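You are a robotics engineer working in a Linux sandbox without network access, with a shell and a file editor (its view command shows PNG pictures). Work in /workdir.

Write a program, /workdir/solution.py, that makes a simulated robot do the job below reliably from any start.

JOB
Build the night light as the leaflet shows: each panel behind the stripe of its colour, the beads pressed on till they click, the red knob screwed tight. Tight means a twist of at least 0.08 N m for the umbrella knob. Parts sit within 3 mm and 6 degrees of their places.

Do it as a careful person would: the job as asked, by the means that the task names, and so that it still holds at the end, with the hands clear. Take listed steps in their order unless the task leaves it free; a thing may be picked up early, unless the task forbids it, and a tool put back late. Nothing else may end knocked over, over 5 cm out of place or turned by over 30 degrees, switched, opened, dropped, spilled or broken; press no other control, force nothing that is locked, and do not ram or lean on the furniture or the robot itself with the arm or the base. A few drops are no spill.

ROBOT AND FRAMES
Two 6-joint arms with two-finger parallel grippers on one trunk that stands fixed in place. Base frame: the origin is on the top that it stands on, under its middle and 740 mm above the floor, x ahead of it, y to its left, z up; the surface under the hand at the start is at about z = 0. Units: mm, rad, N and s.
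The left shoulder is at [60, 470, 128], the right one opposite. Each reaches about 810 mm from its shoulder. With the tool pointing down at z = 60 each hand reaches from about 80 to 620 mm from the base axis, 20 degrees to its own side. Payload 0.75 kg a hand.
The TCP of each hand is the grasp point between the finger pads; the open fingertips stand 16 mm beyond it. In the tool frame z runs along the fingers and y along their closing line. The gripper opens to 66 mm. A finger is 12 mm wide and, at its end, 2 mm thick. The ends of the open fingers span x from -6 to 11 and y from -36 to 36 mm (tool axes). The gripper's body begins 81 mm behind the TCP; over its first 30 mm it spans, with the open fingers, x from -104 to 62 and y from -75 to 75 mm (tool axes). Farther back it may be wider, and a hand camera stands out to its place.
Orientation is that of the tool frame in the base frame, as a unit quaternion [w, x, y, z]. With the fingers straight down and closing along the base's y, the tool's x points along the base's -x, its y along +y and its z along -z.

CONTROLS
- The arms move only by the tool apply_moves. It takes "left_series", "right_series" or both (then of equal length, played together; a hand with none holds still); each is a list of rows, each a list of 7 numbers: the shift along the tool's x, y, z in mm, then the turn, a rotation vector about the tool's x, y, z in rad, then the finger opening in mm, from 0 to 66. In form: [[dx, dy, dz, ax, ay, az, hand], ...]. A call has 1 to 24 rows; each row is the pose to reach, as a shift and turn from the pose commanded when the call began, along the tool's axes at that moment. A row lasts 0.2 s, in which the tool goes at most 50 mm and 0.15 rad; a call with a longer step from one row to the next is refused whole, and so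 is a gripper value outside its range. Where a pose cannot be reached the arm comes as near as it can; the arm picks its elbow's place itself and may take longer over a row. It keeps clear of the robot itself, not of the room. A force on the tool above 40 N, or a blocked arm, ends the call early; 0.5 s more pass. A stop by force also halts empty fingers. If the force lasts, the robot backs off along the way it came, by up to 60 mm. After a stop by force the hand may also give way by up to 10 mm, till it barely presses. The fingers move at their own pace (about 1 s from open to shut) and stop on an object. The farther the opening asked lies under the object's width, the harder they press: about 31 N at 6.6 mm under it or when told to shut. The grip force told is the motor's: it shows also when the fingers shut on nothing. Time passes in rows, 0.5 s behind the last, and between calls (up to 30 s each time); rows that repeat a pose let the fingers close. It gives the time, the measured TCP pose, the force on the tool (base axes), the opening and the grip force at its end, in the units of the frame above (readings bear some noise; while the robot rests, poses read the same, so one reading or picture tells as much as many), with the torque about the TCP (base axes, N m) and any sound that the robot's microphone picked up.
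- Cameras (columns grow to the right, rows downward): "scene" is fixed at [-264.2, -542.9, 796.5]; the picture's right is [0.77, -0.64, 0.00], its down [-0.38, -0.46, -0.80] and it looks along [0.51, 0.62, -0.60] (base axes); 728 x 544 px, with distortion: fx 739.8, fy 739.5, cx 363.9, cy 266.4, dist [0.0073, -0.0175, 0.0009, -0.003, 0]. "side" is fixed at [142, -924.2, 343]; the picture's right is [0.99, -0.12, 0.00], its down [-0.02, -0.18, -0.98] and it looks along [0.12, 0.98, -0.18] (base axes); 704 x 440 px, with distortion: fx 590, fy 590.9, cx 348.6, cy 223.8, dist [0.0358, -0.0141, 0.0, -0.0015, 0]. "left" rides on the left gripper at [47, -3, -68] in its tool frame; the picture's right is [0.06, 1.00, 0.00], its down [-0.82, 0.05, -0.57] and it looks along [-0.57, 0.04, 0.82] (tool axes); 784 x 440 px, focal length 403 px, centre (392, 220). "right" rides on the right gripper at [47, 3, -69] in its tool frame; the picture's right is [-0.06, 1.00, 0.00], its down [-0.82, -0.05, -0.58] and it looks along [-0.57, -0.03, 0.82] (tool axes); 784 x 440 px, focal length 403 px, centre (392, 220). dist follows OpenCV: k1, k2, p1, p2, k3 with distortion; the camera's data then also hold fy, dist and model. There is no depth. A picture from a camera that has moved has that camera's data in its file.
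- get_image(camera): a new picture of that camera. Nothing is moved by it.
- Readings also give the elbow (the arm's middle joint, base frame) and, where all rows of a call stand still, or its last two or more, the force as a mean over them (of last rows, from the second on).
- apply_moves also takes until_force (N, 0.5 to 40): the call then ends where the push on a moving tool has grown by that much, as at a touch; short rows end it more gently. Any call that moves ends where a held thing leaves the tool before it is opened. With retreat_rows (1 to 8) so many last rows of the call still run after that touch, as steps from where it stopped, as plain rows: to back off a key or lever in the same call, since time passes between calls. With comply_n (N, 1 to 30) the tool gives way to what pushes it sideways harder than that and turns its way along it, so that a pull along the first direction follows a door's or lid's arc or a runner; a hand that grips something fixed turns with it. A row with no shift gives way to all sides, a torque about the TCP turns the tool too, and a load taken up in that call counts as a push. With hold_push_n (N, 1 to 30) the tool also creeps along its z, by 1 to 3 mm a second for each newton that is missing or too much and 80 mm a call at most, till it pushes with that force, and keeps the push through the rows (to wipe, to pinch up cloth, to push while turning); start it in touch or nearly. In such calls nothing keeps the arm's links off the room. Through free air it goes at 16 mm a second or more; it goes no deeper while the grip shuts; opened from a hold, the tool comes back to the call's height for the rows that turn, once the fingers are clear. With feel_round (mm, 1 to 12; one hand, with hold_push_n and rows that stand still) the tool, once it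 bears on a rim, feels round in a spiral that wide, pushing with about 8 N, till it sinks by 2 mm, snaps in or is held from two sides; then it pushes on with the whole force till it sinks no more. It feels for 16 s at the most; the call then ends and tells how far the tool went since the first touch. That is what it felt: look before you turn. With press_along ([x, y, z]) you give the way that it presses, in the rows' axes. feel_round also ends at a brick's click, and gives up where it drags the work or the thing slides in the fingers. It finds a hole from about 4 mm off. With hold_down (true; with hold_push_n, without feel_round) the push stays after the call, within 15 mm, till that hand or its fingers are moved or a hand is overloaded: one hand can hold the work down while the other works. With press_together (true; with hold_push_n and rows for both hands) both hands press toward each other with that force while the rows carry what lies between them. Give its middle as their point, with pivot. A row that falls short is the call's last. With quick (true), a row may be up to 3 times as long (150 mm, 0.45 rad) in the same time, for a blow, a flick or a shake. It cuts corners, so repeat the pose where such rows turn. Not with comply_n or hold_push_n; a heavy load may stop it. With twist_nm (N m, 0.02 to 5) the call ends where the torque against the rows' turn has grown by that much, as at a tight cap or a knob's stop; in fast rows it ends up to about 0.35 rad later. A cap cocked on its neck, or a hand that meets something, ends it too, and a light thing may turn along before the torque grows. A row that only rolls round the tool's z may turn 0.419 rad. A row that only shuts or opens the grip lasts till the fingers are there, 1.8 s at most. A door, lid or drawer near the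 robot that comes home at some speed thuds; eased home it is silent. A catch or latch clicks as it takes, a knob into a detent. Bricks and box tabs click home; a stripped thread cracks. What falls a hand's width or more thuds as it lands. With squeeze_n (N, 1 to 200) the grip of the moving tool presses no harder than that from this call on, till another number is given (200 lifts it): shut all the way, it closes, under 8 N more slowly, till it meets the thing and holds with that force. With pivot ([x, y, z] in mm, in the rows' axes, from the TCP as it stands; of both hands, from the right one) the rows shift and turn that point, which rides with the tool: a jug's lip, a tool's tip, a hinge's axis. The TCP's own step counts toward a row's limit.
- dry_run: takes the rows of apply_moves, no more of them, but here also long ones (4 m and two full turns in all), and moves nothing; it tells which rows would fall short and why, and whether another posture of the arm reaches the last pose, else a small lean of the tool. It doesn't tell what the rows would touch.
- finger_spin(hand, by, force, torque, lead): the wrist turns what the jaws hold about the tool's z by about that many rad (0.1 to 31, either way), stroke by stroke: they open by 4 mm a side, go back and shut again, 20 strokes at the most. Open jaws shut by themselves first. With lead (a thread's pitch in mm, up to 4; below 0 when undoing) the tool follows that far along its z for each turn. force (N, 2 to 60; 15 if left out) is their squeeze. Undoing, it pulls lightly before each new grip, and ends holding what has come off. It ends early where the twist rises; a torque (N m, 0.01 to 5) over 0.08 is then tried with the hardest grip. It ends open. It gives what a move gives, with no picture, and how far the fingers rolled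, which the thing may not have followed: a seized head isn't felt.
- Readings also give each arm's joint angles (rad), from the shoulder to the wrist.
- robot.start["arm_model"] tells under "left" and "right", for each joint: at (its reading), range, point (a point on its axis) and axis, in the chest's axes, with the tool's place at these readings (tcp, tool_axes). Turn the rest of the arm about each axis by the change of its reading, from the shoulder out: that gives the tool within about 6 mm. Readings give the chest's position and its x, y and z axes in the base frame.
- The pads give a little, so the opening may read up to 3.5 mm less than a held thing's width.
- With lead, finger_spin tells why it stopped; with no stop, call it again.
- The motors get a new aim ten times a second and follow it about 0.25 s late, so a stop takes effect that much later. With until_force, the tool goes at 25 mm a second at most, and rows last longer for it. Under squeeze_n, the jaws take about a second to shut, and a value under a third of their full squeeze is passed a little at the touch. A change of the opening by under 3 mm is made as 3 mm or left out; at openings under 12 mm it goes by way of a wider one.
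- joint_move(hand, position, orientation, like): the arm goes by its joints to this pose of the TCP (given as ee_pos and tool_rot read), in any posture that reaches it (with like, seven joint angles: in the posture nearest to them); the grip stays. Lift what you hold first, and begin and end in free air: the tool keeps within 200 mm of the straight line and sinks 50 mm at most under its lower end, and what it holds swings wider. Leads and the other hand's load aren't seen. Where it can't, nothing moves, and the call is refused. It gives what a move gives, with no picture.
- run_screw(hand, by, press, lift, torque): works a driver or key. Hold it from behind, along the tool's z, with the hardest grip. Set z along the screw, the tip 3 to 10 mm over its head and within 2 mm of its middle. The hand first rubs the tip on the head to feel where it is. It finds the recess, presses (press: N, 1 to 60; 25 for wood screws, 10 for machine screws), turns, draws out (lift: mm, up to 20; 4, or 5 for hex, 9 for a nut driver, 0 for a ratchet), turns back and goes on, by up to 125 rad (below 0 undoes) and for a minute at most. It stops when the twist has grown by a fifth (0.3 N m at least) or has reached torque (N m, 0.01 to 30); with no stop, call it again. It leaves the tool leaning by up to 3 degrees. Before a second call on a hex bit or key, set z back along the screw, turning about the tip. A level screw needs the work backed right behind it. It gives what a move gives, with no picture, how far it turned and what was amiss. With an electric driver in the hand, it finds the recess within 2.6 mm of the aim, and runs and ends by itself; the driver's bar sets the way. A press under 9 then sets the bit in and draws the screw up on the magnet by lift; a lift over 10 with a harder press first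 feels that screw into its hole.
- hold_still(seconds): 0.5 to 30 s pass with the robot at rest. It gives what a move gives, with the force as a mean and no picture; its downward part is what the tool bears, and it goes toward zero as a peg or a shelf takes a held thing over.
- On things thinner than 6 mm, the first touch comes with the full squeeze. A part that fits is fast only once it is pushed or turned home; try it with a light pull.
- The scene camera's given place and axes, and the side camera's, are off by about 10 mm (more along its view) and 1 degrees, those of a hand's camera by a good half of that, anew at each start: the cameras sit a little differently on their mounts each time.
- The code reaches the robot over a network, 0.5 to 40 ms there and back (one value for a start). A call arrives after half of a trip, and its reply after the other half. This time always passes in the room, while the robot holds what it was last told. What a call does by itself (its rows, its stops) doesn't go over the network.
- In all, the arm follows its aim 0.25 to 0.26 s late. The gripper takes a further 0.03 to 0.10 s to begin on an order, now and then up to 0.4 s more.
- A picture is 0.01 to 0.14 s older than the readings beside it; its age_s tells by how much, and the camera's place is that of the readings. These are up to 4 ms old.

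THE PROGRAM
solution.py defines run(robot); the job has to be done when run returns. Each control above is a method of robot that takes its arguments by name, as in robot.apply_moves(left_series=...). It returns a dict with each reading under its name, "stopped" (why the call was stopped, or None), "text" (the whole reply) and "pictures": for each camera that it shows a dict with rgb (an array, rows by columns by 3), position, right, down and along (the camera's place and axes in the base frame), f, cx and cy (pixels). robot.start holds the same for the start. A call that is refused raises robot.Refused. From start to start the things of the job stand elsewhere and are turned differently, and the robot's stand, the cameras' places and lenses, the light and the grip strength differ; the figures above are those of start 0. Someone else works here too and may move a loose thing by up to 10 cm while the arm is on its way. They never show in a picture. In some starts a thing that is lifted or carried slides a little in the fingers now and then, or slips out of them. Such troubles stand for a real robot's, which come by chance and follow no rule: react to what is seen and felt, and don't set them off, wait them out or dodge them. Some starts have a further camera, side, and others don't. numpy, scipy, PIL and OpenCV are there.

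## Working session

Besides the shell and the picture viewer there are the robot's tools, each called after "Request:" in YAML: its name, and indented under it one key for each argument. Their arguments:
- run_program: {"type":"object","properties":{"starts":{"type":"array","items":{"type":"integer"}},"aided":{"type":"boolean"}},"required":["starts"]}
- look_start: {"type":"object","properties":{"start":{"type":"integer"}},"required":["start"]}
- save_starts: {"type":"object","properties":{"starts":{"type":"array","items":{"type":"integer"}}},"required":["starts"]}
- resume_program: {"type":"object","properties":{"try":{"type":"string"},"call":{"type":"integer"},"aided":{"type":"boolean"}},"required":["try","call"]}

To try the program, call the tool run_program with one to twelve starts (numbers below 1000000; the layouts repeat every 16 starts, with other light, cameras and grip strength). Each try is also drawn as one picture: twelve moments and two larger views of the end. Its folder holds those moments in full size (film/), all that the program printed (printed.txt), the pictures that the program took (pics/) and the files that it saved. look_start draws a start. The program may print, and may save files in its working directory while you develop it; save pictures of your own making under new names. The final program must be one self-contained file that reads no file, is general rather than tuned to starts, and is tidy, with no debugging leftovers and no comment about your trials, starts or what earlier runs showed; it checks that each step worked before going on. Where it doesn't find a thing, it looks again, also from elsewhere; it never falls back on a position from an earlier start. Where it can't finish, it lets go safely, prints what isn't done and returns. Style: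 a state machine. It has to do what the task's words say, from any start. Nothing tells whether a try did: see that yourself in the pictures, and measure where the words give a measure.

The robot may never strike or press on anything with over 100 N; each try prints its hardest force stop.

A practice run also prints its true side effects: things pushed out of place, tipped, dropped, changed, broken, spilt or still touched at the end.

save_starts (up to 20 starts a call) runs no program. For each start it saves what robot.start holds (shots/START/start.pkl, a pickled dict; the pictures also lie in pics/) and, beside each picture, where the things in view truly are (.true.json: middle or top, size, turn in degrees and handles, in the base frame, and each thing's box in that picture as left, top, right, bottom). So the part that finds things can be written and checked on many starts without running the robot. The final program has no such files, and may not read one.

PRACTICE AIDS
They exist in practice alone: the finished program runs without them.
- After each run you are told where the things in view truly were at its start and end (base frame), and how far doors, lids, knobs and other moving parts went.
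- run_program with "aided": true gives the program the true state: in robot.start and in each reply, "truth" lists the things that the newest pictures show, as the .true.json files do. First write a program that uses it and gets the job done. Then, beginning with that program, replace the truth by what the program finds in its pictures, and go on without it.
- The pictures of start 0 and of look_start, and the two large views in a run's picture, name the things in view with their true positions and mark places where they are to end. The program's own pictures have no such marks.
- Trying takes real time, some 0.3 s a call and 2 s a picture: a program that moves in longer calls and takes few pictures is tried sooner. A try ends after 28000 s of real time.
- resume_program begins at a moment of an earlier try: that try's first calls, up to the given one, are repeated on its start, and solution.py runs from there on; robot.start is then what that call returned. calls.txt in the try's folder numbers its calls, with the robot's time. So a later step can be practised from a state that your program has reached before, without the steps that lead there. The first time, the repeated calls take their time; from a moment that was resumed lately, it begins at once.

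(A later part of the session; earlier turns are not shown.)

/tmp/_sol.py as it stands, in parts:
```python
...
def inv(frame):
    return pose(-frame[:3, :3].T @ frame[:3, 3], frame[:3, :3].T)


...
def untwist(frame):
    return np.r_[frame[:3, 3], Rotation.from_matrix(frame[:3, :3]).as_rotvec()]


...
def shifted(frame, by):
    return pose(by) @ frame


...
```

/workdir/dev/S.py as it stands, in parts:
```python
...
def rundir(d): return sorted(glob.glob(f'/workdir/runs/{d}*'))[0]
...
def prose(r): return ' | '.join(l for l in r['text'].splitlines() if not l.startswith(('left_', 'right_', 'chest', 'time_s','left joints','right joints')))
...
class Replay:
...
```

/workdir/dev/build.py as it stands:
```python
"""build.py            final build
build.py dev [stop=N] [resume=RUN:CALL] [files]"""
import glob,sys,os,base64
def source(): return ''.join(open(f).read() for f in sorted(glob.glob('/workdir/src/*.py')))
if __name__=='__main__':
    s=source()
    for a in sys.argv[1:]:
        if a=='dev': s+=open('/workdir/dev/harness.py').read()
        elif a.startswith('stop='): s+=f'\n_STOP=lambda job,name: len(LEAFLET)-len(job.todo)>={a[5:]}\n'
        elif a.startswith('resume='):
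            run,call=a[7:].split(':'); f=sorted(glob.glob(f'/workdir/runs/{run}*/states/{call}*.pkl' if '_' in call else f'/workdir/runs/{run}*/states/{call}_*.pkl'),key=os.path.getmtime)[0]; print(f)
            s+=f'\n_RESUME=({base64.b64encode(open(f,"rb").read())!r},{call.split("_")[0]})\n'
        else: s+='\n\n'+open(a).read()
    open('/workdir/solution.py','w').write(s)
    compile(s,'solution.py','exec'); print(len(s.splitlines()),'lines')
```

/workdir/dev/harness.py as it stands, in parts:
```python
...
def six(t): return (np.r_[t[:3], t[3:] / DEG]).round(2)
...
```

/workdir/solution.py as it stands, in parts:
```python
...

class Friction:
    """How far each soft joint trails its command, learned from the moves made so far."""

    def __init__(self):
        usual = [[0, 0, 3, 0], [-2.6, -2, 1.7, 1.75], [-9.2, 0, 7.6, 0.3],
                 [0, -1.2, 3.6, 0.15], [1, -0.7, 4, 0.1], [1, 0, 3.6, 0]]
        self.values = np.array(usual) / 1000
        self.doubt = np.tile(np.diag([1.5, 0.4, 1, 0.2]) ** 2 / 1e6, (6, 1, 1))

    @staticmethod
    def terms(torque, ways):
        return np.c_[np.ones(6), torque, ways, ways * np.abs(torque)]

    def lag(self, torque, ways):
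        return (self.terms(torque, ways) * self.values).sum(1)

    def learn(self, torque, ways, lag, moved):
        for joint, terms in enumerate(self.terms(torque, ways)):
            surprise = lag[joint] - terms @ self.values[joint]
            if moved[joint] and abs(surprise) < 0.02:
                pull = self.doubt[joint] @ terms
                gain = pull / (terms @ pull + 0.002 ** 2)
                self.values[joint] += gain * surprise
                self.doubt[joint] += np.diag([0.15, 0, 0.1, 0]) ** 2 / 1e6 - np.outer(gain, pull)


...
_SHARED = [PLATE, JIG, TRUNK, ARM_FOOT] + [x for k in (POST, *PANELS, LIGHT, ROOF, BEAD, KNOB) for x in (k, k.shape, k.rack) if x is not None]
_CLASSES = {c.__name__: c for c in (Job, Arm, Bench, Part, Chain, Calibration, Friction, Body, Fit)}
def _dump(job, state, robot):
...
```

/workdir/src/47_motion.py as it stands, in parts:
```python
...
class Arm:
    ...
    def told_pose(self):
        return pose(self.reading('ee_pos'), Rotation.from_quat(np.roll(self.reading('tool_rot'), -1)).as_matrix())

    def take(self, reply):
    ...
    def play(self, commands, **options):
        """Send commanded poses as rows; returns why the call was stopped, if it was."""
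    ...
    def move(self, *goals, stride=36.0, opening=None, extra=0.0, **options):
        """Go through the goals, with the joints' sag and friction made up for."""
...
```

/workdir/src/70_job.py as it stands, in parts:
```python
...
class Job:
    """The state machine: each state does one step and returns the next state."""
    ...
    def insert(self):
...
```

```bash
cd /workdir && cut -c1-200 runs/013_start0/trace.txt | awk '/choose blue/{p=1} /choose green/{p=0} /choose roof/{p=1} p' | grep -v "check_load.*n[0-9]* .*xx" | sed 's/  */ /g' | head -170
```

```text
== 152 t=172 real=39 choose blue panel 0
== 152 t=172 real=39 approach blue panel 0
 move#153 travel x3 to [328.8 402.2 115.7] err [ 0.89 1.32 -0.05 -0.06 -0.14 -0.02] F [ 4.5 -1.8 0.1] gap 23.1
 fit#154 locate blue panel v1 s0.94 n64 [-0.12 0.34 -0.55 0.31 -0. -0.29]
== 154 t=176 real=44 take blue panel 0
 move#155 take x1 to [329. 402.2 89.1] err [ 0.31 -0.61 -0.78 0.08 -0.12 -0.22] F [ 2.2 -0.2 2.2] gap 23.1
 fit#156 refit blue panel v1 s0.95 n78 [-0.2 0.23 0.26 -0.04 -0.09 -0.08]
 move#157 take x1 to [328.9 402.2 83.3] err [-0.58 -0.26 -0.32 0.23 -0.05 -0.14] F [ 1.5 -0.9 2.8] gap 23.1
 fit#158 refit blue panel v1 s0.96 n79 [ 0.01 -0.16 0.12 -0.02 -0.05 0.03]
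 fit#160 check_load blue panel v1 s0.56 n68 [ 0.04 0.03 -0.01 -0.03 -0.06 -0.04]
 fit#160 check_load blue panel v1 s0.86 n71 [-0.8 -0.52 1.28 2.94 -1.25 -0.01]
 move#161 take x1 to [328.5 401.8 104.7] err [ 1.47 -0.5 0.29 -0.12 0.13 -0.01] F [ 0.9 0.3 -4.1] gap 2.9
 fit#162 check_load blue panel v1 s0.65 n94 [ 0.02 -0.02 -0. -0.04 0.01 0.02]
 fit#162 check_load blue panel v1 s0.98 n89 [ 1.08 0.84 -1.66 -2.63 1.41 0.08]
== 162 t=181 real=51 bring blue panel 0
 move#164 travel x3 to [349.6 192.8 218.8] err [-0.33 -0.57 -0.68 0.13 -0.02 0.13] F [-5. 5.3 -3.9] gap 2.9 off [ -0.29 -0.38 120.31]
== 164 t=188 real=60 line_up blue panel 0
 fit#165 check_load blue panel v1 s0.98 n89 [-0.07 0.04 0.01 0.01 -0.06 0.07]
 fit#165 check_load blue panel v1 s0.90 n87 [ 0.59 0.29 -2.81 0.19 -0.41 0.1 ]
 fit#165 check_load blue panel v2 s0.98 n178 [-0.06 0.02 0.04 0.01 -0.05 0.04]
 fit#165 refit post v1 s0.90 n42 [-0.07 -0.01 0.02 -0. -0.06 0.01]
 fit#165 refit post v1 s0.00 n0 [0. 0. 0. 0. 0. 0.]
 move#166 line_up x1 to [349.5 192.8 194.8] err [-0.12 0.58 -1.22 0.17 0.07 0.21] F [ 0.4 -0.5 2.8] gap 2.9 off [-0.2 0.81 95.76]
 fit#167 check_load blue panel v1 s1.00 n86 [-0.03 0.03 0.01 0.01 -0.03 0.05]
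 fit#167 check_load blue panel v1 s1.00 n88 [-0.07 0.02 0.09 0.02 -0.06 0.05]
 fit#167 check_load blue panel v3 s0.98 n264 [-0.03 0.01 0.05 0.01 -0.03 0.02]
 fit#167 refit post v1 s0.88 n25 [-0.26 0.42 -0.04 -0. -0.01 -0.02]
 fit#167 refit post v1 s0.47 n38 [-0.88 0.38 -0.12 -0.02 -0.05 0.25]
 move#168 line_up x1 to [348.9 193.1 189.3] err [ 1.35 -0.18 0.6 -0.11 -0.15 0.1 ] F [ 4.1 -2.9 2.9] gap 2.9 off [ 1.57 -0.33 92.62]
 fit#169 check_load blue panel v1 s0.97 n89 [-0.01 0.02 0.01 0. -0.01 0.03]
 fit#169 check_load blue panel v1 s0.96 n89 [-0.01 0.02 0.02 0.01 -0.01 0.04]
 fit#169 check_load blue panel v4 s0.98 n356 [0. 0.01 0. 0. 0. 0.01]
 fit#169 refit post v1 s1.00 n20 [-0.11 0.26 -0.03 0. -0.02 -0.01]
 fit#169 refit post v1 s0.76 n33 [ 0.25 -0.08 -0.15 0.01 0.01 -0.01]
 move#170 line_up x1 to [349.1 193. 194.3] err [ 0.15 -0.29 -0.3 -0.03 0.09 -0.16] F [-1.4 0.6 -2.8] gap 2.9 off [ 0. -0.33 96.7 ]
 fit#171 check_load blue panel v1 s0.99 n89 [-0.01 0.01 0. -0. -0.01 0.02]
 fit#171 check_load blue panel v1 s0.99 n89 [-0.02 0.01 0.01 0. -0.01 0.02]
 fit#171 check_load blue panel v4 s0.98 n356 [-0.02 0.01 0.01 -0. -0.01 0.02]
 fit#171 refit post v1 s0.92 n26 [-0.22 -0.33 0.04 0. -0. -0.04]
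 fit#171 refit post v1 s0.76 n33 [-0.13 -0.45 -0.06 0.03 -0. 0.14]
 move#172 line_up x1 to [349. 192.6 189.3] err [ 0.1 0.66 -1.08 -0.04 0.08 -0.2 ] F [ 2.3 -2.8 2.9] gap 2.9 off [-0.05 0.61 90.93]
 fit#173 check_load blue panel v1 s0.99 n86 [-0.01 -0. 0.01 0.01 -0.02 -0. ]
 fit#173 check_load blue panel v1 s0.99 n86 [-0.08 -0.02 0.13 0.01 -0.1 -0.02]
 fit#173 check_load blue panel v4 s0.99 n352 [-0.01 -0. 0.03 0.01 -0.02 -0. ]
 fit#173 refit post v1 s0.91 n22 [ 0.25 0.35 -0.04 -0. 0.01 -0.01]
 fit#173 refit post v1 s0.46 n41 [-0.61 0.3 -0.05 -0.02 -0.03 0.07]
== 173 t=193 real=70 insert blue panel 0
 move#174 insert x1 to [348.6 192.8 182.4] err [ 0.16 -0.09 -1.29 -0.14 0.02 -0.15] F [ 1.2 -0.9 3.5] gap 2.9 off [ 0.12 -0.29 83.73]
 fit#175 check_load blue panel v1 s0.99 n84 [ 0.01 0. -0. -0.01 0.02 0. ]
 fit#175 check_load blue panel v1 s1.00 n83 [ 0.01 0. -0.02 -0.02 0.02 0. ]
 fit#175 check_load blue panel v4 s0.99 n332 [ 0.01 0.01 -0.02 -0.02 0.02 0. ]
 fit#175 refit post v1 s0.89 n19 [ 0.11 0.28 -0.03 -0. 0.01 0.03]
 fit#175 refit post v1 s0.74 n43 [ 0.24 -0.05 -0.11 0.01 0.01 -0.18]
 move#176 insert x1 to [348.8 192.8 167.3] err [ 0.66 0.75 -1.89 0.2 0.16 0.05] F [0.8 0.3 1.8] gap 2.9 off [ 0.44 1.03 68.08]
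 fit#177 check_load blue panel v1 s0.96 n76 [ 0. -0.01 0. 0.01 -0.01 -0.01]
 fit#177 check_load blue panel v1 s0.96 n76 [-0.05 -0.02 0.09 0.02 -0.09 -0.03]
 fit#177 check_load blue panel v4 s0.98 n304 [-0.1 -0.03 0.15 0.01 -0.14 -0.03]
 fit#177 refit post v1 s1.00 n10 [-0.12 0.23 -0.03 -0. -0. -0.01]
 fit#177 refit post v1 s0.81 n90 [ 0.45 0.75 -0.55 0.06 -0.02 -0.13]
 move#178 insert x1 to [349. 193.2 95.2] err [ 0.33 1.26 2.46 -0.17 0.08 0.02] F [ 1.9 -1.6 13. ] gap 2.9 off [0.23 1.02 0.49]
 fit#179 check_load blue panel v1 s0.83 n30 [-0.03 0.09 -0.03 0.05 -0.03 -0.01]
 fit#179 check_load blue panel v1 s0.97 n30 [-0.53 0.05 -0.52 0.47 -0.53 -0.02]
 fit#179 refit post v1 s0.82 n142 [ 0.14 -0.02 0.37 -0.02 -0.06 0.43]
 fit#179 refit post v1 s0.79 n206 [ 0.04 0.41 0.3 0.01 -0.11 0.05]
== 179 t=198 real=85 release blue panel 0
 move#180 release x1 to [349.2 194.3 97.8] err [-0.38 0.07 -0.11 0.02 0.03 0.03] F [-1.1 1.7 -1.8] gap 2.9 off [-0.68 -0.41 0.52]
 move#182 release x1 to [349. 194.4 130.7] err [ 0.16 -1.67 0.52 0.08 0.08 -0.16] F [-0.4 -0.3 -3.9] gap 22.9
 fit#183 refit blue panel v1 s0.92 n75 [ 0.34 0.14 0.37 0.12 -0.02 -0.19]
== 265 t=278 real=213 choose roof 0
== 265 t=278 real=214 approach roof 0
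 move#266 travel x3 to [443.1 -36.6 63.1] err [-0.43 0.79 5.65 -0.27 -0.33 0.07] F [ 8.3 -9.7 1. ] gap 42.9
 fit#267 locate roof v1 s0.97 n242 [ 0.66 0.52 0.59 0.16 0.03 -0.05]
== 267 t=285 real=223 take roof 0
 move#268 take x1 to [442.2 -48.1 32.7] err [-0.77 0.74 -6.07 0.1 -0.13 0.06] F [-9.3 11.1 0.5] gap 42.9
 fit#269 refit roof v1 s0.96 n182 [ 0.29 -0.38 1.43 -0.12 0.08 0.04]
 move#270 take x1 to [442.6 -50.2 27. ] err [-0.69 1.67 -2.68 0.16 -0.01 0.01] F [-8.4 10.6 2.6] gap 42.9
 fit#271 refit roof v1 s0.94 n178 [-0.49 -0.15 1.22 -0.13 0.07 -0. ]
 fit#273 check_load roof v1 s0.92 n133 [-0.17 -0.01 -0.13 0.05 -0.02 0.04]
 fit#273 check_load roof v1 s0.96 n136 [-0.2 0. -0.18 0.08 0.01 0.05]
 fit#273 check_load roof v1 s0.96 n136 [-0.2 0. -0.18 0.06 0.01 0.05]
 move#274 take x1 to [442. -49.7 46.7] err [-0.41 2.4 -8.01 0.86 0.46 0.07] F [-9.7 10.8 -1.1] gap 22.6
 fit#275 check_load roof v1 s0.95 n136 [-0.01 0.01 0.01 0. 0. 0.01]
 fit#275 check_load roof v1 s0.94 n136 [-0.01 0.01 0.01 -0.02 0. 0.05]
 fit#275 check_load roof v2 s0.96 n272 [-0.01 0.01 0. 0. 0. 0.02]
== 275 t=290 real=230 bring roof 0
 move#276 travel x3 to [306.7 186.4 162.6] err [ 0.73 0.1 -3.26 0.42 0.71 0.25] F [ 2.1 -2.8 2.1] gap 22.6 off [ 0.45 0.27 27.73]
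== 276 t=295 real=238 line_up roof 0
 fit#277 check_load roof v1 s0.79 n136 [-0.01 -0.01 0.07 0.02 0.01 0.02]
 fit#277 check_load roof v1 s0.80 n136 [-0.01 0.01 0.1 0.11 -0.01 -0.03]
 fit#277 check_load roof v3 s0.90 n408 [-0.01 -0. 0.02 0.01 0. 0. ]
 fit#277 refit post v1 s0.00 n0 [0. 0. 0. 0. 0. 0.]
 fit#277 refit post v1 s0.00 n0 [0. 0. 0. 0. 0. 0.]
 fit#277 refit post v1 s0.00 n0 [0. 0. 0. 0. 0. 0.]
 fit#277 refit post v1 s0.00 n0 [0. 0. 0. 0. 0. 0.]
 move#278 line_up x1 to [306.7 186.4 155.7] err [ 0.3 -0.16 -0.03 0.17 0.3 0. ] F [ 4.1 -4. 1.1] gap 22.6 off [ 0.18 -0.09 23.96]
 fit#279 check_load roof v1 s0.85 n136 [-0.01 -0. 0.04 0.01 -0. 0.01]
 fit#279 check_load roof v1 s0.83 n136 [-0.01 0. 0.07 0.05 -0.01 -0. ]
 fit#279 check_load roof v4 s0.88 n544 [-0. -0. 0.02 0.01 -0. 0. ]
 fit#279 refit post v1 s0.00 n0 [0. 0. 0. 0. 0. 0.]
 fit#279 refit post v1 s0.00 n0 [0. 0. 0. 0. 0. 0.]
 fit#279 refit post v1 s0.00 n0 [0. 0. 0. 0. 0. 0.]
 fit#279 refit post v1 s0.00 n0 [0. 0. 0. 0. 0. 0.]
 move#280 line_up x1 to [306.7 186.4 150.7] err [ 0.77 0.29 1.27 0.15 -0.04 0.03] F [ 3.8 -3.9 0.6] gap 22.6 off [ 0.79 0.35 20.27]
 fit#281 check_load roof v1 s0.82 n136 [-0. 0. 0.04 0.01 -0. 0.01]
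 fit#281 check_load roof v1 s0.82 n136 [ 0. 0. 0.06 0.04 -0.01 -0. ]
 fit#281 check_load roof v4 s0.85 n544 [-0. 0. 0.03 0.01 -0. 0.01]
 fit#281 refit post v1 s0.00 n0 [0. 0. 0. 0. 0. 0.]
 fit#281 refit post v1 s0.00 n0 [0. 0. 0. 0. 0. 0.]
 fit#281 refit post v1 s0.00 n0 [0. 0. 0. 0. 0. 0.]
 fit#281 refit post v1 s0.00 n0 [0. 0. 0. 0. 0. 0.]
 move#282 line_up x1 to [306.7 186.4 155.7] err [-0.31 0.91 -0.48 0.33 0.13 0.02] F [ 0.3 -0.6 -4.6] gap 22.6 off [-0.36 1.04 23.52]
 fit#283 check_load roof v1 s0.82 n136 [-0. 0. 0.01 0.01 0. 0. ]
 fit#283 check_load roof v1 s0.83 n136 [-0. -0. 0.01 0.01 0. -0.01]
 fit#283 check_load roof v4 s0.81 n544 [ 0. 0. 0.03 0.02 -0.01 -0.01]
 fit#283 refit post v1 s0.00 n0 [0. 0. 0. 0. 0. 0.]
 fit#283 refit post v1 s0.00 n0 [0. 0. 0. 0. 0. 0.]
 fit#283 refit post v1 s0.00 n0 [0. 0. 0. 0. 0. 0.]
 fit#283 refit post v1 s0.00 n0 [0. 0. 0. 0. 0. 0.]
 move#284 line_up x1 to [306.7 186.4 150.7] err [-0.72 1.36 -1.59 0.16 0.08 0.01] F [-0.3 -0.7 2.5] gap 22.6 off [-0.75 1.42 17.41]
 fit#285 check_load roof v1 s0.83 n136 [-0. -0. -0. -0. -0. 0.01]
 fit#285 check_load roof v1 s0.82 n136 [-0. -0. -0.01 -0.03 0. 0.03]
 fit#285 check_load roof v4 s0.82 n544 [-0. 0. -0. -0. 0. 0.]
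 fit#285 refit post v1 s0.00 n0 [0. 0. 0. 0. 0. 0.]
 fit#285 refit post v1 s0.00 n0 [0. 0. 0. 0. 0. 0.]
 fit#285 refit post v1 s0.00 n0 [0. 0. 0. 0. 0. 0.]
 fit#285 refit post v1 s0.00 n0 [0. 0. 0. 0. 0. 0.]
 move#286 line_up x1 to [306.7 186.4 155.7] err [-0.88 1.62 -0.7 0.24 0.29 -0. ] F [-0.2 -1.6 -5.1] gap 22.6 off [-1. 1.72 23.29]
 fit#287 check_load roof v1 s0.82 n136 [-0. -0. -0. -0.01 0. -0. ]
 fit#287 check_load roof v1 s0.84 n136 [-0. -0.01 -0.01 -0.03 0.01 0.01]
 fit#287 check_load roof v4 s0.82 n544 [-0. -0. -0. -0.01 0. 0. ]
 fit#287 refit post v1 s0.00 n0 [0. 0. 0. 0. 0. 0.]
 fit#287 refit post v1 s0.00 n0 [0. 0. 0. 0. 0. 0.]
 fit#287 refit post v1 s0.00 n0 [0. 0. 0. 0. 0. 0.]
 fit#287 refit post v1 s0.00 n0 [0. 0. 0. 0. 0. 0.]
 move#288 line_up x1 to [306.7 186.4 150.7] err [-0.01 1.16 -1.3 0.31 0.14 0.02] F [ 0. -0.1 3.3] gap 22.6 off [-0.07 1.28 17.69]
 fit#289 check_load roof v1 s0.82 n136 [-0.01 -0.01 -0. -0.02 0.01 0. ]
 fit#289 check_load roof v1 s0.84 n134 [-0.01 -0.01 -0.01 -0.08 0.01 0.05]
 fit#289 check_load roof v4 s0.83 n544 [-0. -0. -0. -0.02 0. 0.01]
 fit#289 refit post v1 s0.00 n0 [0. 0. 0. 0. 0. 0.]
 fit#289 refit post v1 s0.00 n0 [0. 0. 0. 0. 0. 0.]
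 fit#289 refit post v1 s0.00 n0 [0. 0. 0. 0. 0. 0.]
 fit#289 refit post v1 s0.00 n0 [0. 0. 0. 0. 0. 0.]
 move#290 line_up x1 to [306.7 186.5 155.7] err [-0.7 1.31 0.22 0.23 0.16 -0. ] F [ 1.7 -1.4 -3.5] gap 22.6 off [-0.76 1.41 24.21]
 fit#291 check_load roof v1 s0.85 n136 [-0. -0. -0. -0. 0. -0.]
 fit#291 check_load roof v1 s0.85 n136 [-0. -0.01 -0.01 -0.02 0. 0. ]
 fit#291 check_load roof v4 s0.83 n544 [ 0. -0. -0. -0.02 0. 0.01]
 fit#291 refit post v1 s0.00 n0 [0. 0. 0. 0. 0. 0.]
 fit#291 refit post v1 s0.00 n0 [0. 0. 0. 0. 0. 0.]
 fit#291 refit post v1 s0.00 n0 [0. 0. 0. 0. 0. 0.]
 fit#291 refit post v1 s0.00 n0 [0. 0. 0. 0. 0. 0.]
 move#292 line_up x1 to [306.7 186.5 150.7] err [-0.53 0.35 -0.96 0.1 0.09 -0.02] F [1.2 0. 2.2] gap 22.6 off [-0.56 0.39 18.03]
 fit#293 check_load roof v1 s0.82 n136 [ 0. 0.01 0.01 0.01 -0. 0. ]
 fit#293 check_load roof v1 s0.83 n136 [ 0. 0.01 0.01 0.03 -0.01 -0.01]
 fit#293 check_load roof v4 s0.83 n540 [ 0. 0. 0. -0. -0. -0.]
 fit#293 refit post v1 s0.00 n0 [0. 0. 0. 0. 0. 0.]
 fit#293 refit post v1 s0.00 n0 [0. 0. 0. 0. 0. 0.]
 fit#293 refit post v1 s0.00 n0 [0. 0. 0. 0. 0. 0.]
 fit#293 refit post v1 s0.00 n0 [0. 0. 0. 0. 0. 0.]
== 293 t=303 real=256 insert roof 0
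 move#294 insert x1 to [306.7 186.5 143.7] err [-1.05 0.39 -0.85 -0.06 0.01 -0.07] F [0. 0.3 3. ] gap 22.6 off [-1.06 0.37 11.15]
 fit#295 check_load roof v1 s0.81 n134 [ 0.01 0.01 0. 0.01 -0.01 0. ]
 fit#295 check_load roof v1 s0.81 n134 [ 0.01 0.01 0.01 0.04 -0.01 -0.02]
 fit#295 check_load roof v4 s0.83 n536 [ 0. 0. 0. 0.01 -0.01 -0.01]
 fit#295 refit post v1 s0.00 n0 [0. 0. 0. 0. 0. 0.]
 fit#295 refit post v1 s0.00 n0 [0. 0. 0. 0. 0. 0.]
 fit#295 refit post v1 s0.00 n0 [0. 0. 0. 0. 0. 0.]
 fit#295 refit post v1 s0.00 n0 [0. 0. 0. 0. 0. 0.]
 move#296 insert x1 to [306.7 186.5 129.7] err [ 0.2 -1. 2.48 -0.29 -0.27 -0.17] F [ 1.1 -0.6 9. ] gap 22.6 off [ 0.31 -1.12 0.49]
 fit#297 check_load roof v1 s0.81 n123 [-0. -0.01 -0.02 -0.01 0.14 0.01]
 fit#297 check_load roof v1 s0.83 n121 [-0.01 -0. -0.03 -0.05 0.2 0.05]
```

```bash
cd /workdir && cut -c1-200 runs/013_start0/trace.txt | awk '/choose bead/{p=1} p' | sed 's/  */ /g' | head -30; cd dev; cat > rep.py <<'E'
# replay a run offline with its own solution.py; returns its globals
from S import *
import os,tempfile
def replay(run,patch=None,stop=None,src=None):
    G={'__name__':'sol'}; import types; m=types.ModuleType('sol'); sys.modules['sol']=m; G=m.__dict__
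    exec(compile(src or open(rundir(run)+'/solution.py').read(),'/tmp/_r.py','exec'),G)
    if patch: patch(G)
    r=Replay(run,stop); os.chdir(tempfile.mkdtemp())
    try: G['run'](r)
    except ReplayEnd as e: print('replay',e)
    return G
E
cat > t18.py <<'E'
from rep import *
def patch(G):
    learn=G['Friction'].learn
    def l2(s,torque,ways,lag,moved):
        f=sys._getframe(1).f_locals; arm=f['self']
        print(arm.robot.n,'q',f['angles'],'dq',((f['angles']-f['before'])*1000).round().astype(int),'w',ways.round(1),'lag',(f['lag']*1000).round(1),'err',((arm.angles-f['angles'])*1000).round(1)); learn(s,torque,ways,lag,moved)
    G['Friction'].learn=l2
replay('013',patch)
E
python3 t18.py | sed 's/  */ /g' | tail -34
```

```text
== 301 t=309 real=267 choose bead 0
== 301 t=309 real=268 approach bead 0
 move#302 travel x2 to [279.5 17.6 64.4] err [-2.74 -0.3 -2.7 0.17 0.09 -0.08] F [-3.4 7.7 -0.3] gap 34.6
 fit#303 locate bead v1 s0.98 n52 [-0.35 -0.28 0.09 0.04 -0.09 0. ]
== 303 t=313 real=272 take bead 0
 move#304 take x1 to [279.1 17.2 26.5] err [-1.94 -0.91 -3.41 0.17 0.03 -0.24] F [ 1.4 -1.1 2.5] gap 34.6
 fit#305 refit bead v1 s0.88 n52 [ 0.09 0.18 0.56 0.02 -0.02 0. ]
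 move#306 take x1 to [279.3 17.4 20.6] err [-2.39 -0.32 -2.17 0.14 -0.05 -0.24] F [-0.4 -2. 2. ] gap 34.6
 fit#307 refit bead v1 s0.90 n52 [-0.31 0.03 0.54 -0. -0. 0. ]
 fit#309 check_load bead v1 s0.71 n35 [-0.1 -0.02 -0.06 -0. -0. 0. ]
 fit#309 check_load bead v1 s0.94 n36 [-0.11 -0.04 -0.4 0.22 -0.39 -0.01]
 move#310 take x1 to [278.2 18.2 37.9] err [-1.62 -1.31 -0.97 -0.02 -0.02 -0.05] F [-0.1 0.3 -4.6] gap 14.8
 fit#311 check_load bead v1 s0.86 n36 [-0.02 0.02 -0.01 -0. -0. -0. ]
 fit#311 check_load bead v1 s0.86 n36 [ 0.09 0.05 -0.22 -0. -0.6 -0.01]
 fit#311 check_load bead v2 s0.93 n72 [-0. 0.01 -0.03 0.01 -0.08 -0. ]
== 311 t=317 real=280 bring bead 0
Traceback (most recent call last):
 File "solution.py", line 1546, in run
 state = job.step(state) if hasattr(job, 'step') else state()
 ~~~~~^^
 File "solution.py", line 1404, in bring
 raise Trouble('the seat cannot be reached')
<run_path>.Trouble: the seat cannot be reached

252 q [ 0.94 0.16 1.48 -0.01 1.54 0.98] dq [ 0 -3 -15 -3 19 0] w [-0.3 -1. -1. -1. 1. 0.4] lag [ -0.3 -26.2 -18.2 -1.4 1.5 0.9] err [-0.7 1.9 -3.6 0.8 1.3 -0.8]
254 q [ 0.94 0.16 1.5 -0.01 1.52 0.98] dq [ 0 0 18 0 -18 3] w [ 0.1 -0.5 1. -0.6 -1. 1. ] lag [ 0.3 -19.2 -1.1 -0.8 -3. 2.1] err [ 1.3 -0.5 -1.7 -0.5 0.5 7.3]
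256 q [ 0.94 0.16 1.52 -0.01 1.5 0.98] dq [ -3 3 23 1 -24 -10] w [-1. 1. 1. 1. -1. -1.] lag [-1.8 0.1 -0.9 1.7 -3. -2.1] err [ 2. 2.5 1.8 -2.3 -0.1 3.7]
258 q [ 0.94 0.17 1.56 -0. 1.45 0.97] dq [ -4 4 39 5 -47 -6] w [-1. 1. 1. 1. -1. -1.] lag [-1.8 -0.2 -1.1 1.8 -3. -2.5] err [ 2.2 1.1 4.1 -1.8 -5.4 1.8]
260 q [ 0.94 0.23 1.72 -0. 1.23 0.98] dq [ -4 61 158 2 -219 -3] w [-1. 1. 1. 1. -1. -1.] lag [-1.8 -0.3 -1.5 1.8 -2.5 -2.7] err [ 1.5 -2.2 -4.8 -2.1 6.4 0.6]
262 q [ 0.94 0.23 1.72 -0.01 1.24 0.98] dq [0 0 0 0 0 0] w [0. 0. 0. 0. 0. 0.] lag [ 0.2 -13.4 -9.3 0.2 -0.9 -0.8] err [ 0.9 0.1 -0.3 -1. -1.2 0.1]
264 q [ 0.94 0.19 1.65 -0. 1.34 0.98] dq [ 0 -34 -68 0 102 0] w [ 0.5 -1. -1. 0.2 1. -0.1] lag [ 1.2 -26.5 -17.5 0.5 1.3 -1. ] err [ 3.6 -2.8 7.9 -0.4 -7.9 1.8]
266 q [ 0.85 0.98 0.58 0.24 1.36 -0.74] dq [ -97 789 -1080 242 32 -1723] w [-0.2 -1. 1. 1. -1. -1. ] lag [ -0.2 -39.9 -1.1 2.1 -3.1 -2.7] err [ 0.3 -19.2 19.3 -1.3 -7.7 -0.3]
268 q [ 0.87 1.06 0.52 0.23 1.34 -0.73] dq [ 12 97 -69 0 -21 6] w [ 1. 1. -1. -0.6 -1. 1. ] lag [ 2.1 -0. -19. -0.4 -3.1 1. ] err [ 1.1 -9.8 39.1 -1.6 -29.1 -4.8]
270 q [ 0.87 1.08 0.5 0.23 1.34 -0.73] dq [ 0 27 -53 2 25 6] w [-0.1 1. -1. 1. 1. 1. ] lag [ -0.1 2. -19. 2.3 2.4 1. ] err [ -0.3 -13.7 35.3 -0.6 -19.1 -4.8]
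274 q [ 0.87 1.08 0.44 0.23 1.4 -0.71] dq [ 0 5 -83 -4 76 19] w [ 0.3 1. -1. -1. 1. 1. ] lag [ 0.7 4.4 -19. -1.1 5.3 1. ] err [-1. 8.8 6. -3.7 1.8 0.6]
276 q [ 0.88 -0.13 1.98 -0.05 0.98 0.15] dq [ 10 -1220 1539 -273 -421 864] w [-0.1 1. 1. -0.3 -1. 0.5] lag [-0.1 1.1 -1.3 0. -2.8 0.1] err [-4.1 11.7 -4.5 5.6 6.2 -1.6]
278 q [ 0.88 -0.13 2. -0.05 0.96 0.15] dq [ 2 -6 23 -5 -31 1] w [ 1. -1. 1. -1. -1. 1.] lag [ 2. -19.5 -0.8 -1.5 -3.5 1.1] err [-1.7 4.1 -5.7 3.5 7.2 -3.2]
280 q [ 0.88 -0.12 2.01 -0.05 0.94 0.15] dq [ 0 -1 21 -2 -26 3] w [-0.2 -1. 1. -1. -1. 1. ] lag [ -0.3 -19.5 -0.2 -1.5 -4.3 1.1] err [-1. 0.3 -5.1 -2.2 6.3 -0.1]
282 q [ 0.88 -0.13 2. -0.05 0.96 0.15] dq [ 0 -5 -6 4 12 -2] w [ 0.5 -1. -1. 1. 1. -1. ] lag [ 1. -19.5 -19.4 1.6 4.5 -2.6] err [ 0.1 0.8 -0.5 -2.2 5.6 1. ]
284 q [ 0.88 -0.12 2.01 -0.05 0.94 0.15] dq [ -1 4 12 1 -22 -1] w [-0.9 1. 1. 1. -1. -0.7] lag [-1.6 1.1 0.3 1.6 -5.1 -2.1] err [-0.6 -1.5 6.5 -0.7 -2. -0.1]
286 q [ 0.88 -0.13 2. -0.05 0.96 0.15] dq [ -1 -4 -18 3 18 -4] w [-1. -1. -1. 1. 1. -1.] lag [ -1.9 -19.6 -19.5 1.6 3.7 -2.6] err [-1.9 -1.6 2.7 2.3 5.3 -3. ]
288 q [ 0.88 -0.12 2.01 -0.05 0.94 0.15] dq [ -1 6 10 -1 -23 0] w [-0.7 1. 1. -0.9 -1. 0.6] lag [-1.3 1.1 -0.4 -1.4 -5. 0.4] err [-1.3 1.6 1.5 -1.4 2.6 -0.7]
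290 q [ 0.88 -0.13 2. -0.05 0.96 0.15] dq [ 1 -7 -13 2 14 0] w [ 1. -1. -1. 1. 1. -0.3] lag [ 2. -19.4 -19.9 1.3 2.9 -1.1] err [-0.7 -2.2 0.5 0.1 6.6 -1.1]
292 q [ 0.88 -0.12 2.01 -0.05 0.94 0.15] dq [ -1 7 13 1 -25 0] w [-0.6 1. 1. 0.9 -1. -0. ] lag [-1.2 1. -0.6 1.2 -5.4 -0.6] err [ 0.4 0.3 2.5 0.1 -0.5 0.2]
294 q [ 0.88 -0.11 2.03 -0.05 0.92 0.15] dq [ -2 7 15 1 -24 -2] w [-1. 1. 1. 1. -1. -1.] lag [-1.9 0.9 -0.9 1.4 -5.4 -2.3] err [ 1.1 -2.5 5.9 0.8 -4.1 -0.2]
296 q [ 0.88 -0.1 2.06 -0.05 0.87 0.16] dq [ -3 17 28 -1 -47 0] w [-1. 1. 1. -0.8 -1. 0.6] lag [-1.9 1.2 -1.5 -1.2 -4.9 0.5] err [ 1.2 -3.8 -3. 0.3 -0. -2. ]
298 q [ 0.88 -0.1 2.06 -0.06 0.87 0.16] dq [0 0 0 0 0 0] w [0. 0. 0. 0. 0. 0.] lag [ 0.1 -8.8 -10.6 -0.1 -1.4 -0.5] err [ 0.5 -0.1 1. -1.4 -1.1 2.3]
300 q [ 0.89 -0.18 2.01 -0.06 1. 0.16] dq [ 6 -84 -43 3 127 -2] w [ 1. -1. -1. 1. 1. -0.8] lag [ 2. -17.8 -20.1 1.3 2.2 -2. ] err [-3.6 -4.9 2.6 0.5 2.3 0.7]
302 q [ 1.12 0.58 1.27 -0.01 1.33 0.11] dq [ 237 769 -745 51 327 -55] w [ 1. 1. -1. 1. 1. -1.] lag [ 2. 3. -20.3 1.4 2.1 -2.3] err [ 5.1 1.9 6.1 0.1 -4.6 3.7]
304 q [ 1.12 0.63 1.32 -0.01 1.23 0.11] dq [ -5 41 52 -1 -97 -1] w [-1. 1. 1. -0.7 -1. -0.6] lag [-2. 2.7 -1.5 -1.1 -4.5 -1.9] err [ 4.6 6.5 0.6 -1. -4.1 0.8]
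306 q [ 1.12 0.64 1.33 -0.01 1.22 0.11] dq [ -6 1 8 2 -12 -3] w [-1. 1. 1. 1. -1. -1.] lag [-2. 2. -1.6 1.4 -4.1 -2.7] err [ 5.3 1.8 4.7 -2. -4.6 1.9]
310 q [ 1.12 0.61 1.31 -0.01 1.27 0.11] dq [ 0 -29 -27 0 56 0] w [ 0.4 -1. -1. 0.2 1. -0.2] lag [ 0.4 -32.1 -21.1 0.3 2.9 -1.2] err [ 4.1 2.6 -1.1 -0.2 -1.9 3.3]
Traceback (most recent call last):
 File "/tmp/_r.py", line 1546, in run
 File "/tmp/_r.py", line 1404, in bring
sol.Trouble: the seat cannot be reached

left 5 calls 311 sim 317.4 real 22
```

```bash
cd /workdir && cat > dev/exp3.py <<'E'
def bring(self):
    arm=self.arm
    def tell(t): print(t,six(np.r_[arm.told_pose()[:3,3]-arm.command[:3,3],untwist(arm.told_pose()@inv(arm.command))[3:]]),arm.reply['time_s'])
    H=shifted(arm.hand,Z*30); arm.move(H); 
    for k in range(2):
        for d in (X,-X,Y,-Y):
            arm.play([shifted(arm.command,d*15)]); arm.play([shifted(arm.command,-d*15)]); tell(f'{k} {d}')
        c=arm.command; q=np.roll(Rotation.from_matrix(c[:3,:3]).as_quat(),1)
        arm.take(self.robot.joint_move(hand='left',position=c[:3,3].tolist(),orientation=q.tolist(),like=np.insert(arm.angles,2,0).tolist())); tell('jump'); print(prose(arm.reply))
    print(self.robot.dry_run(left_series=[[0,0,0,0,0,0,0]])['text'])
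Job.bring=bring
E
python3 dev/build.py dev resume=013:311_bring dev/exp3.py
```

```text
/workdir/runs/013_start0/states/311_bring.pkl
1567 lines
```

Request:
resume_program:
  try: "runs/013_start0"
  call: 311

```text
start 0: the program ran to its end; ended at 332 s after 20 calls; force stops 0; side effects: light bead is still touched; picture: runs/014_start0/film.png
truly, at the start (base frame, mm): battery light middle [147.0, 48.0, 21.0], turned -29.0 degrees; corner post middle [222.0, 315.0, 64.0], turned -90.0 degrees; corner post middle [274.0, 315.0, 64.0], turned -90.0 degrees; corner post middle [326.0, 315.0, 64.0], turned -90.0 degrees; corner post middle [378.0, 315.0, 64.0], turned -90.0 degrees; side panel middle [321.0, 410.0, 48.0], turned -90.0 degrees; side panel middle [237.0, 410.0, 48.0], turned -90.0 degrees; side panel middle [363.0, 410.0, 48.0], turned -90.0 degrees; side panel middle [279.0, 410.0, 48.0], turned -90.0 degrees; roof plate middle [434.0, -50.0, 15.0], turned 43.0 degrees; cap bead middle [99.0, 237.0, 9.0], turned -3.0 degrees; cap bead middle [157.0, 247.0, 9.0], turned -117.0 degrees; cap bead middle [152.0, 171.0, 9.0], turned -55.0 degrees; cap bead middle [269.0, 21.0, 9.0], turned -111.0 degrees; umbrella knob middle [258.0, -86.0, 18.0], turned -98.0 degrees; paint case middle [310.0, -445.0, 26.0], turned -90.0 degrees
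truly, at the end (base frame, mm): battery light middle [299.0, 187.0, 26.0], turned 0.0 degrees; corner post middle [341.0, 144.0, 66.0], turned -90.0 degrees; corner post middle [257.0, 228.0, 66.0], turned -90.0 degrees; corner post middle [257.0, 144.0, 66.0], turned -90.0 degrees; corner post middle [341.0, 228.0, 66.0], turned -90.0 degrees; side panel middle [341.0, 186.0, 63.0], turned 90.0 degrees; side panel middle [299.0, 228.0, 63.0], turned 0.0 degrees; side panel middle [300.0, 144.0, 63.0], turned 0.0 degrees; side panel middle [257.0, 185.0, 63.0], turned -90.0 degrees; roof plate middle [300.0, 185.0, 123.0], turned 90.0 degrees; cap bead middle [99.0, 237.0, 9.0], turned -3.0 degrees; cap bead middle [157.0, 247.0, 9.0], turned -117.0 degrees; cap bead middle [152.0, 171.0, 9.0], turned -55.0 degrees; cap bead middle [268.0, 15.0, 63.0], turned -111.0 degrees; umbrella knob middle [258.0, -86.0, 18.0], turned -98.0 degrees; night light base middle [299.0, 186.0, 9.0], turned -90.0 degrees
0 [1. 0. 0.] [ -2.83   2.46 -18.58   2.16   0.89  -0.23] 320.7
0 [-1. -0. -0.] [ -2.33   5.06 -12.98   1.54   0.71   0.12] 322.1
0 [0. 1. 0.] [ -1.93   4.66 -10.38   1.07   0.58  -0.14] 323.5
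0 [-0. -1. -0.] [ -1.93   2.06 -18.08   2.06   0.94   0.02] 325.0
jump [ -1.93   2.36 -18.18   2.06   0.94  -0.03] 325.7

1 [1. 0. 0.] [ -0.73   0.86 -14.48   1.85   0.8   -0.24] 327.1
1 [-1. -0. -0.] [ -0.83   3.76 -11.78   1.48   0.61   0.12] 328.6
1 [0. 1. 0.] [ 1.37  3.86 -9.28  1.07  0.58 -0.14] 330.0
1 [-0. -1. -0.] [ -0.33   0.16 -18.58   2.06   0.94   0.02] 331.4
jump [ -1.13   2.16 -17.78   2.06   0.94   0.02] 332.1

every row is in reach
left 5 calls 331 sim 332.1 real 13
```

```bash
cd /workdir; ls; ls src dev runs; wc -l src/*; cat dev/build.py
```

```text
dev
pics
runs
shots
solution.py
src
start0
v
dev:
S.py
__pycache__
an1.py
an10.py
an2.py
an3.py
an4.py
an5.py
an6.py
an6b.py
an7.py
an8.py
an9.py
build.py
cal0.pkl
cal16.pkl
cal3.pkl
cal_dev.py
ed.py
eng0.py
exp1.py
exp2.py
exp2b.py
exp3.py
harness.py
lib0.py
mont.py
mounts.pkl
prep.pkl
rep.py
sheet.py
show.py
t1.py
t10.py
t11.py
t11b.py
t12.py
t13.py
t14.py
t15.py
t16.py
t17.py
t18.py
t2.py
t3.py
t4.py
t5.py
t6.py
t7.py
t8.py
t8b.py
t9.py
tour.py
tour2.py
tr.py

runs:
002_start0
003_start0
003_start16
003_start3
004_start1
005_start1
006_start1
006_start4
007_start0
007_start3
008_start0
008_start2
008_start7
008_start9
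009_start0
010_start3
011_start0
012_start0
013_start0
014_start0

src:
10_geometry.py
20_shapes.py
25_parts.py
30_vision.py
35_colour.py
37_finder.py
40_arm.py
45_calibration.py
47_motion.py
50_planning.py
55_setup.py
60_bench.py
70_job.py
   91 src/10_geometry.py
  112 src/20_shapes.py
  157 src/25_parts.py
  188 src/30_vision.py
   55 src/35_colour.py
   56 src/37_finder.py
   53 src/40_arm.py
   57 src/45_calibration.py
  197 src/47_motion.py
   78 src/50_planning.py
   72 src/55_setup.py
  104 src/60_bench.py
  235 src/70_job.py
 1455 total
"""build.py            final build
build.py dev [stop=N] [resume=RUN:CALL] [files]"""
import glob,sys,os,base64
def source(): return ''.join(open(f).read() for f in sorted(glob.glob('/workdir/src/*.py')))
if __name__=='__main__':
    s=source()
    for a in sys.argv[1:]:
        if a=='dev': s+=open('/workdir/dev/harness.py').read()
        elif a.startswith('stop='): s+=f'\n_STOP=lambda job,name: len(LEAFLET)-len(job.todo)>={a[5:]}\n'
        elif a.startswith('resume='):
            run,call=a[7:].split(':'); f=sorted(glob.glob(f'/workdir/runs/{run}*/states/{call}*.pkl' if '_' in call else f'/workdir/runs/{run}*/states/{call}_*.pkl'),key=os.path.getmtime)[0]; print(f)
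            s+=f'\n_RESUME=({base64.b64encode(open(f,"rb").read())!r},{call.split("_")[0]})\n'
        else: s+='\n\n'+open(a).read()
    open('/workdir/solution.py','w').write(s)
    compile(s,'solution.py','exec'); print(len(s.splitlines()),'lines')
```

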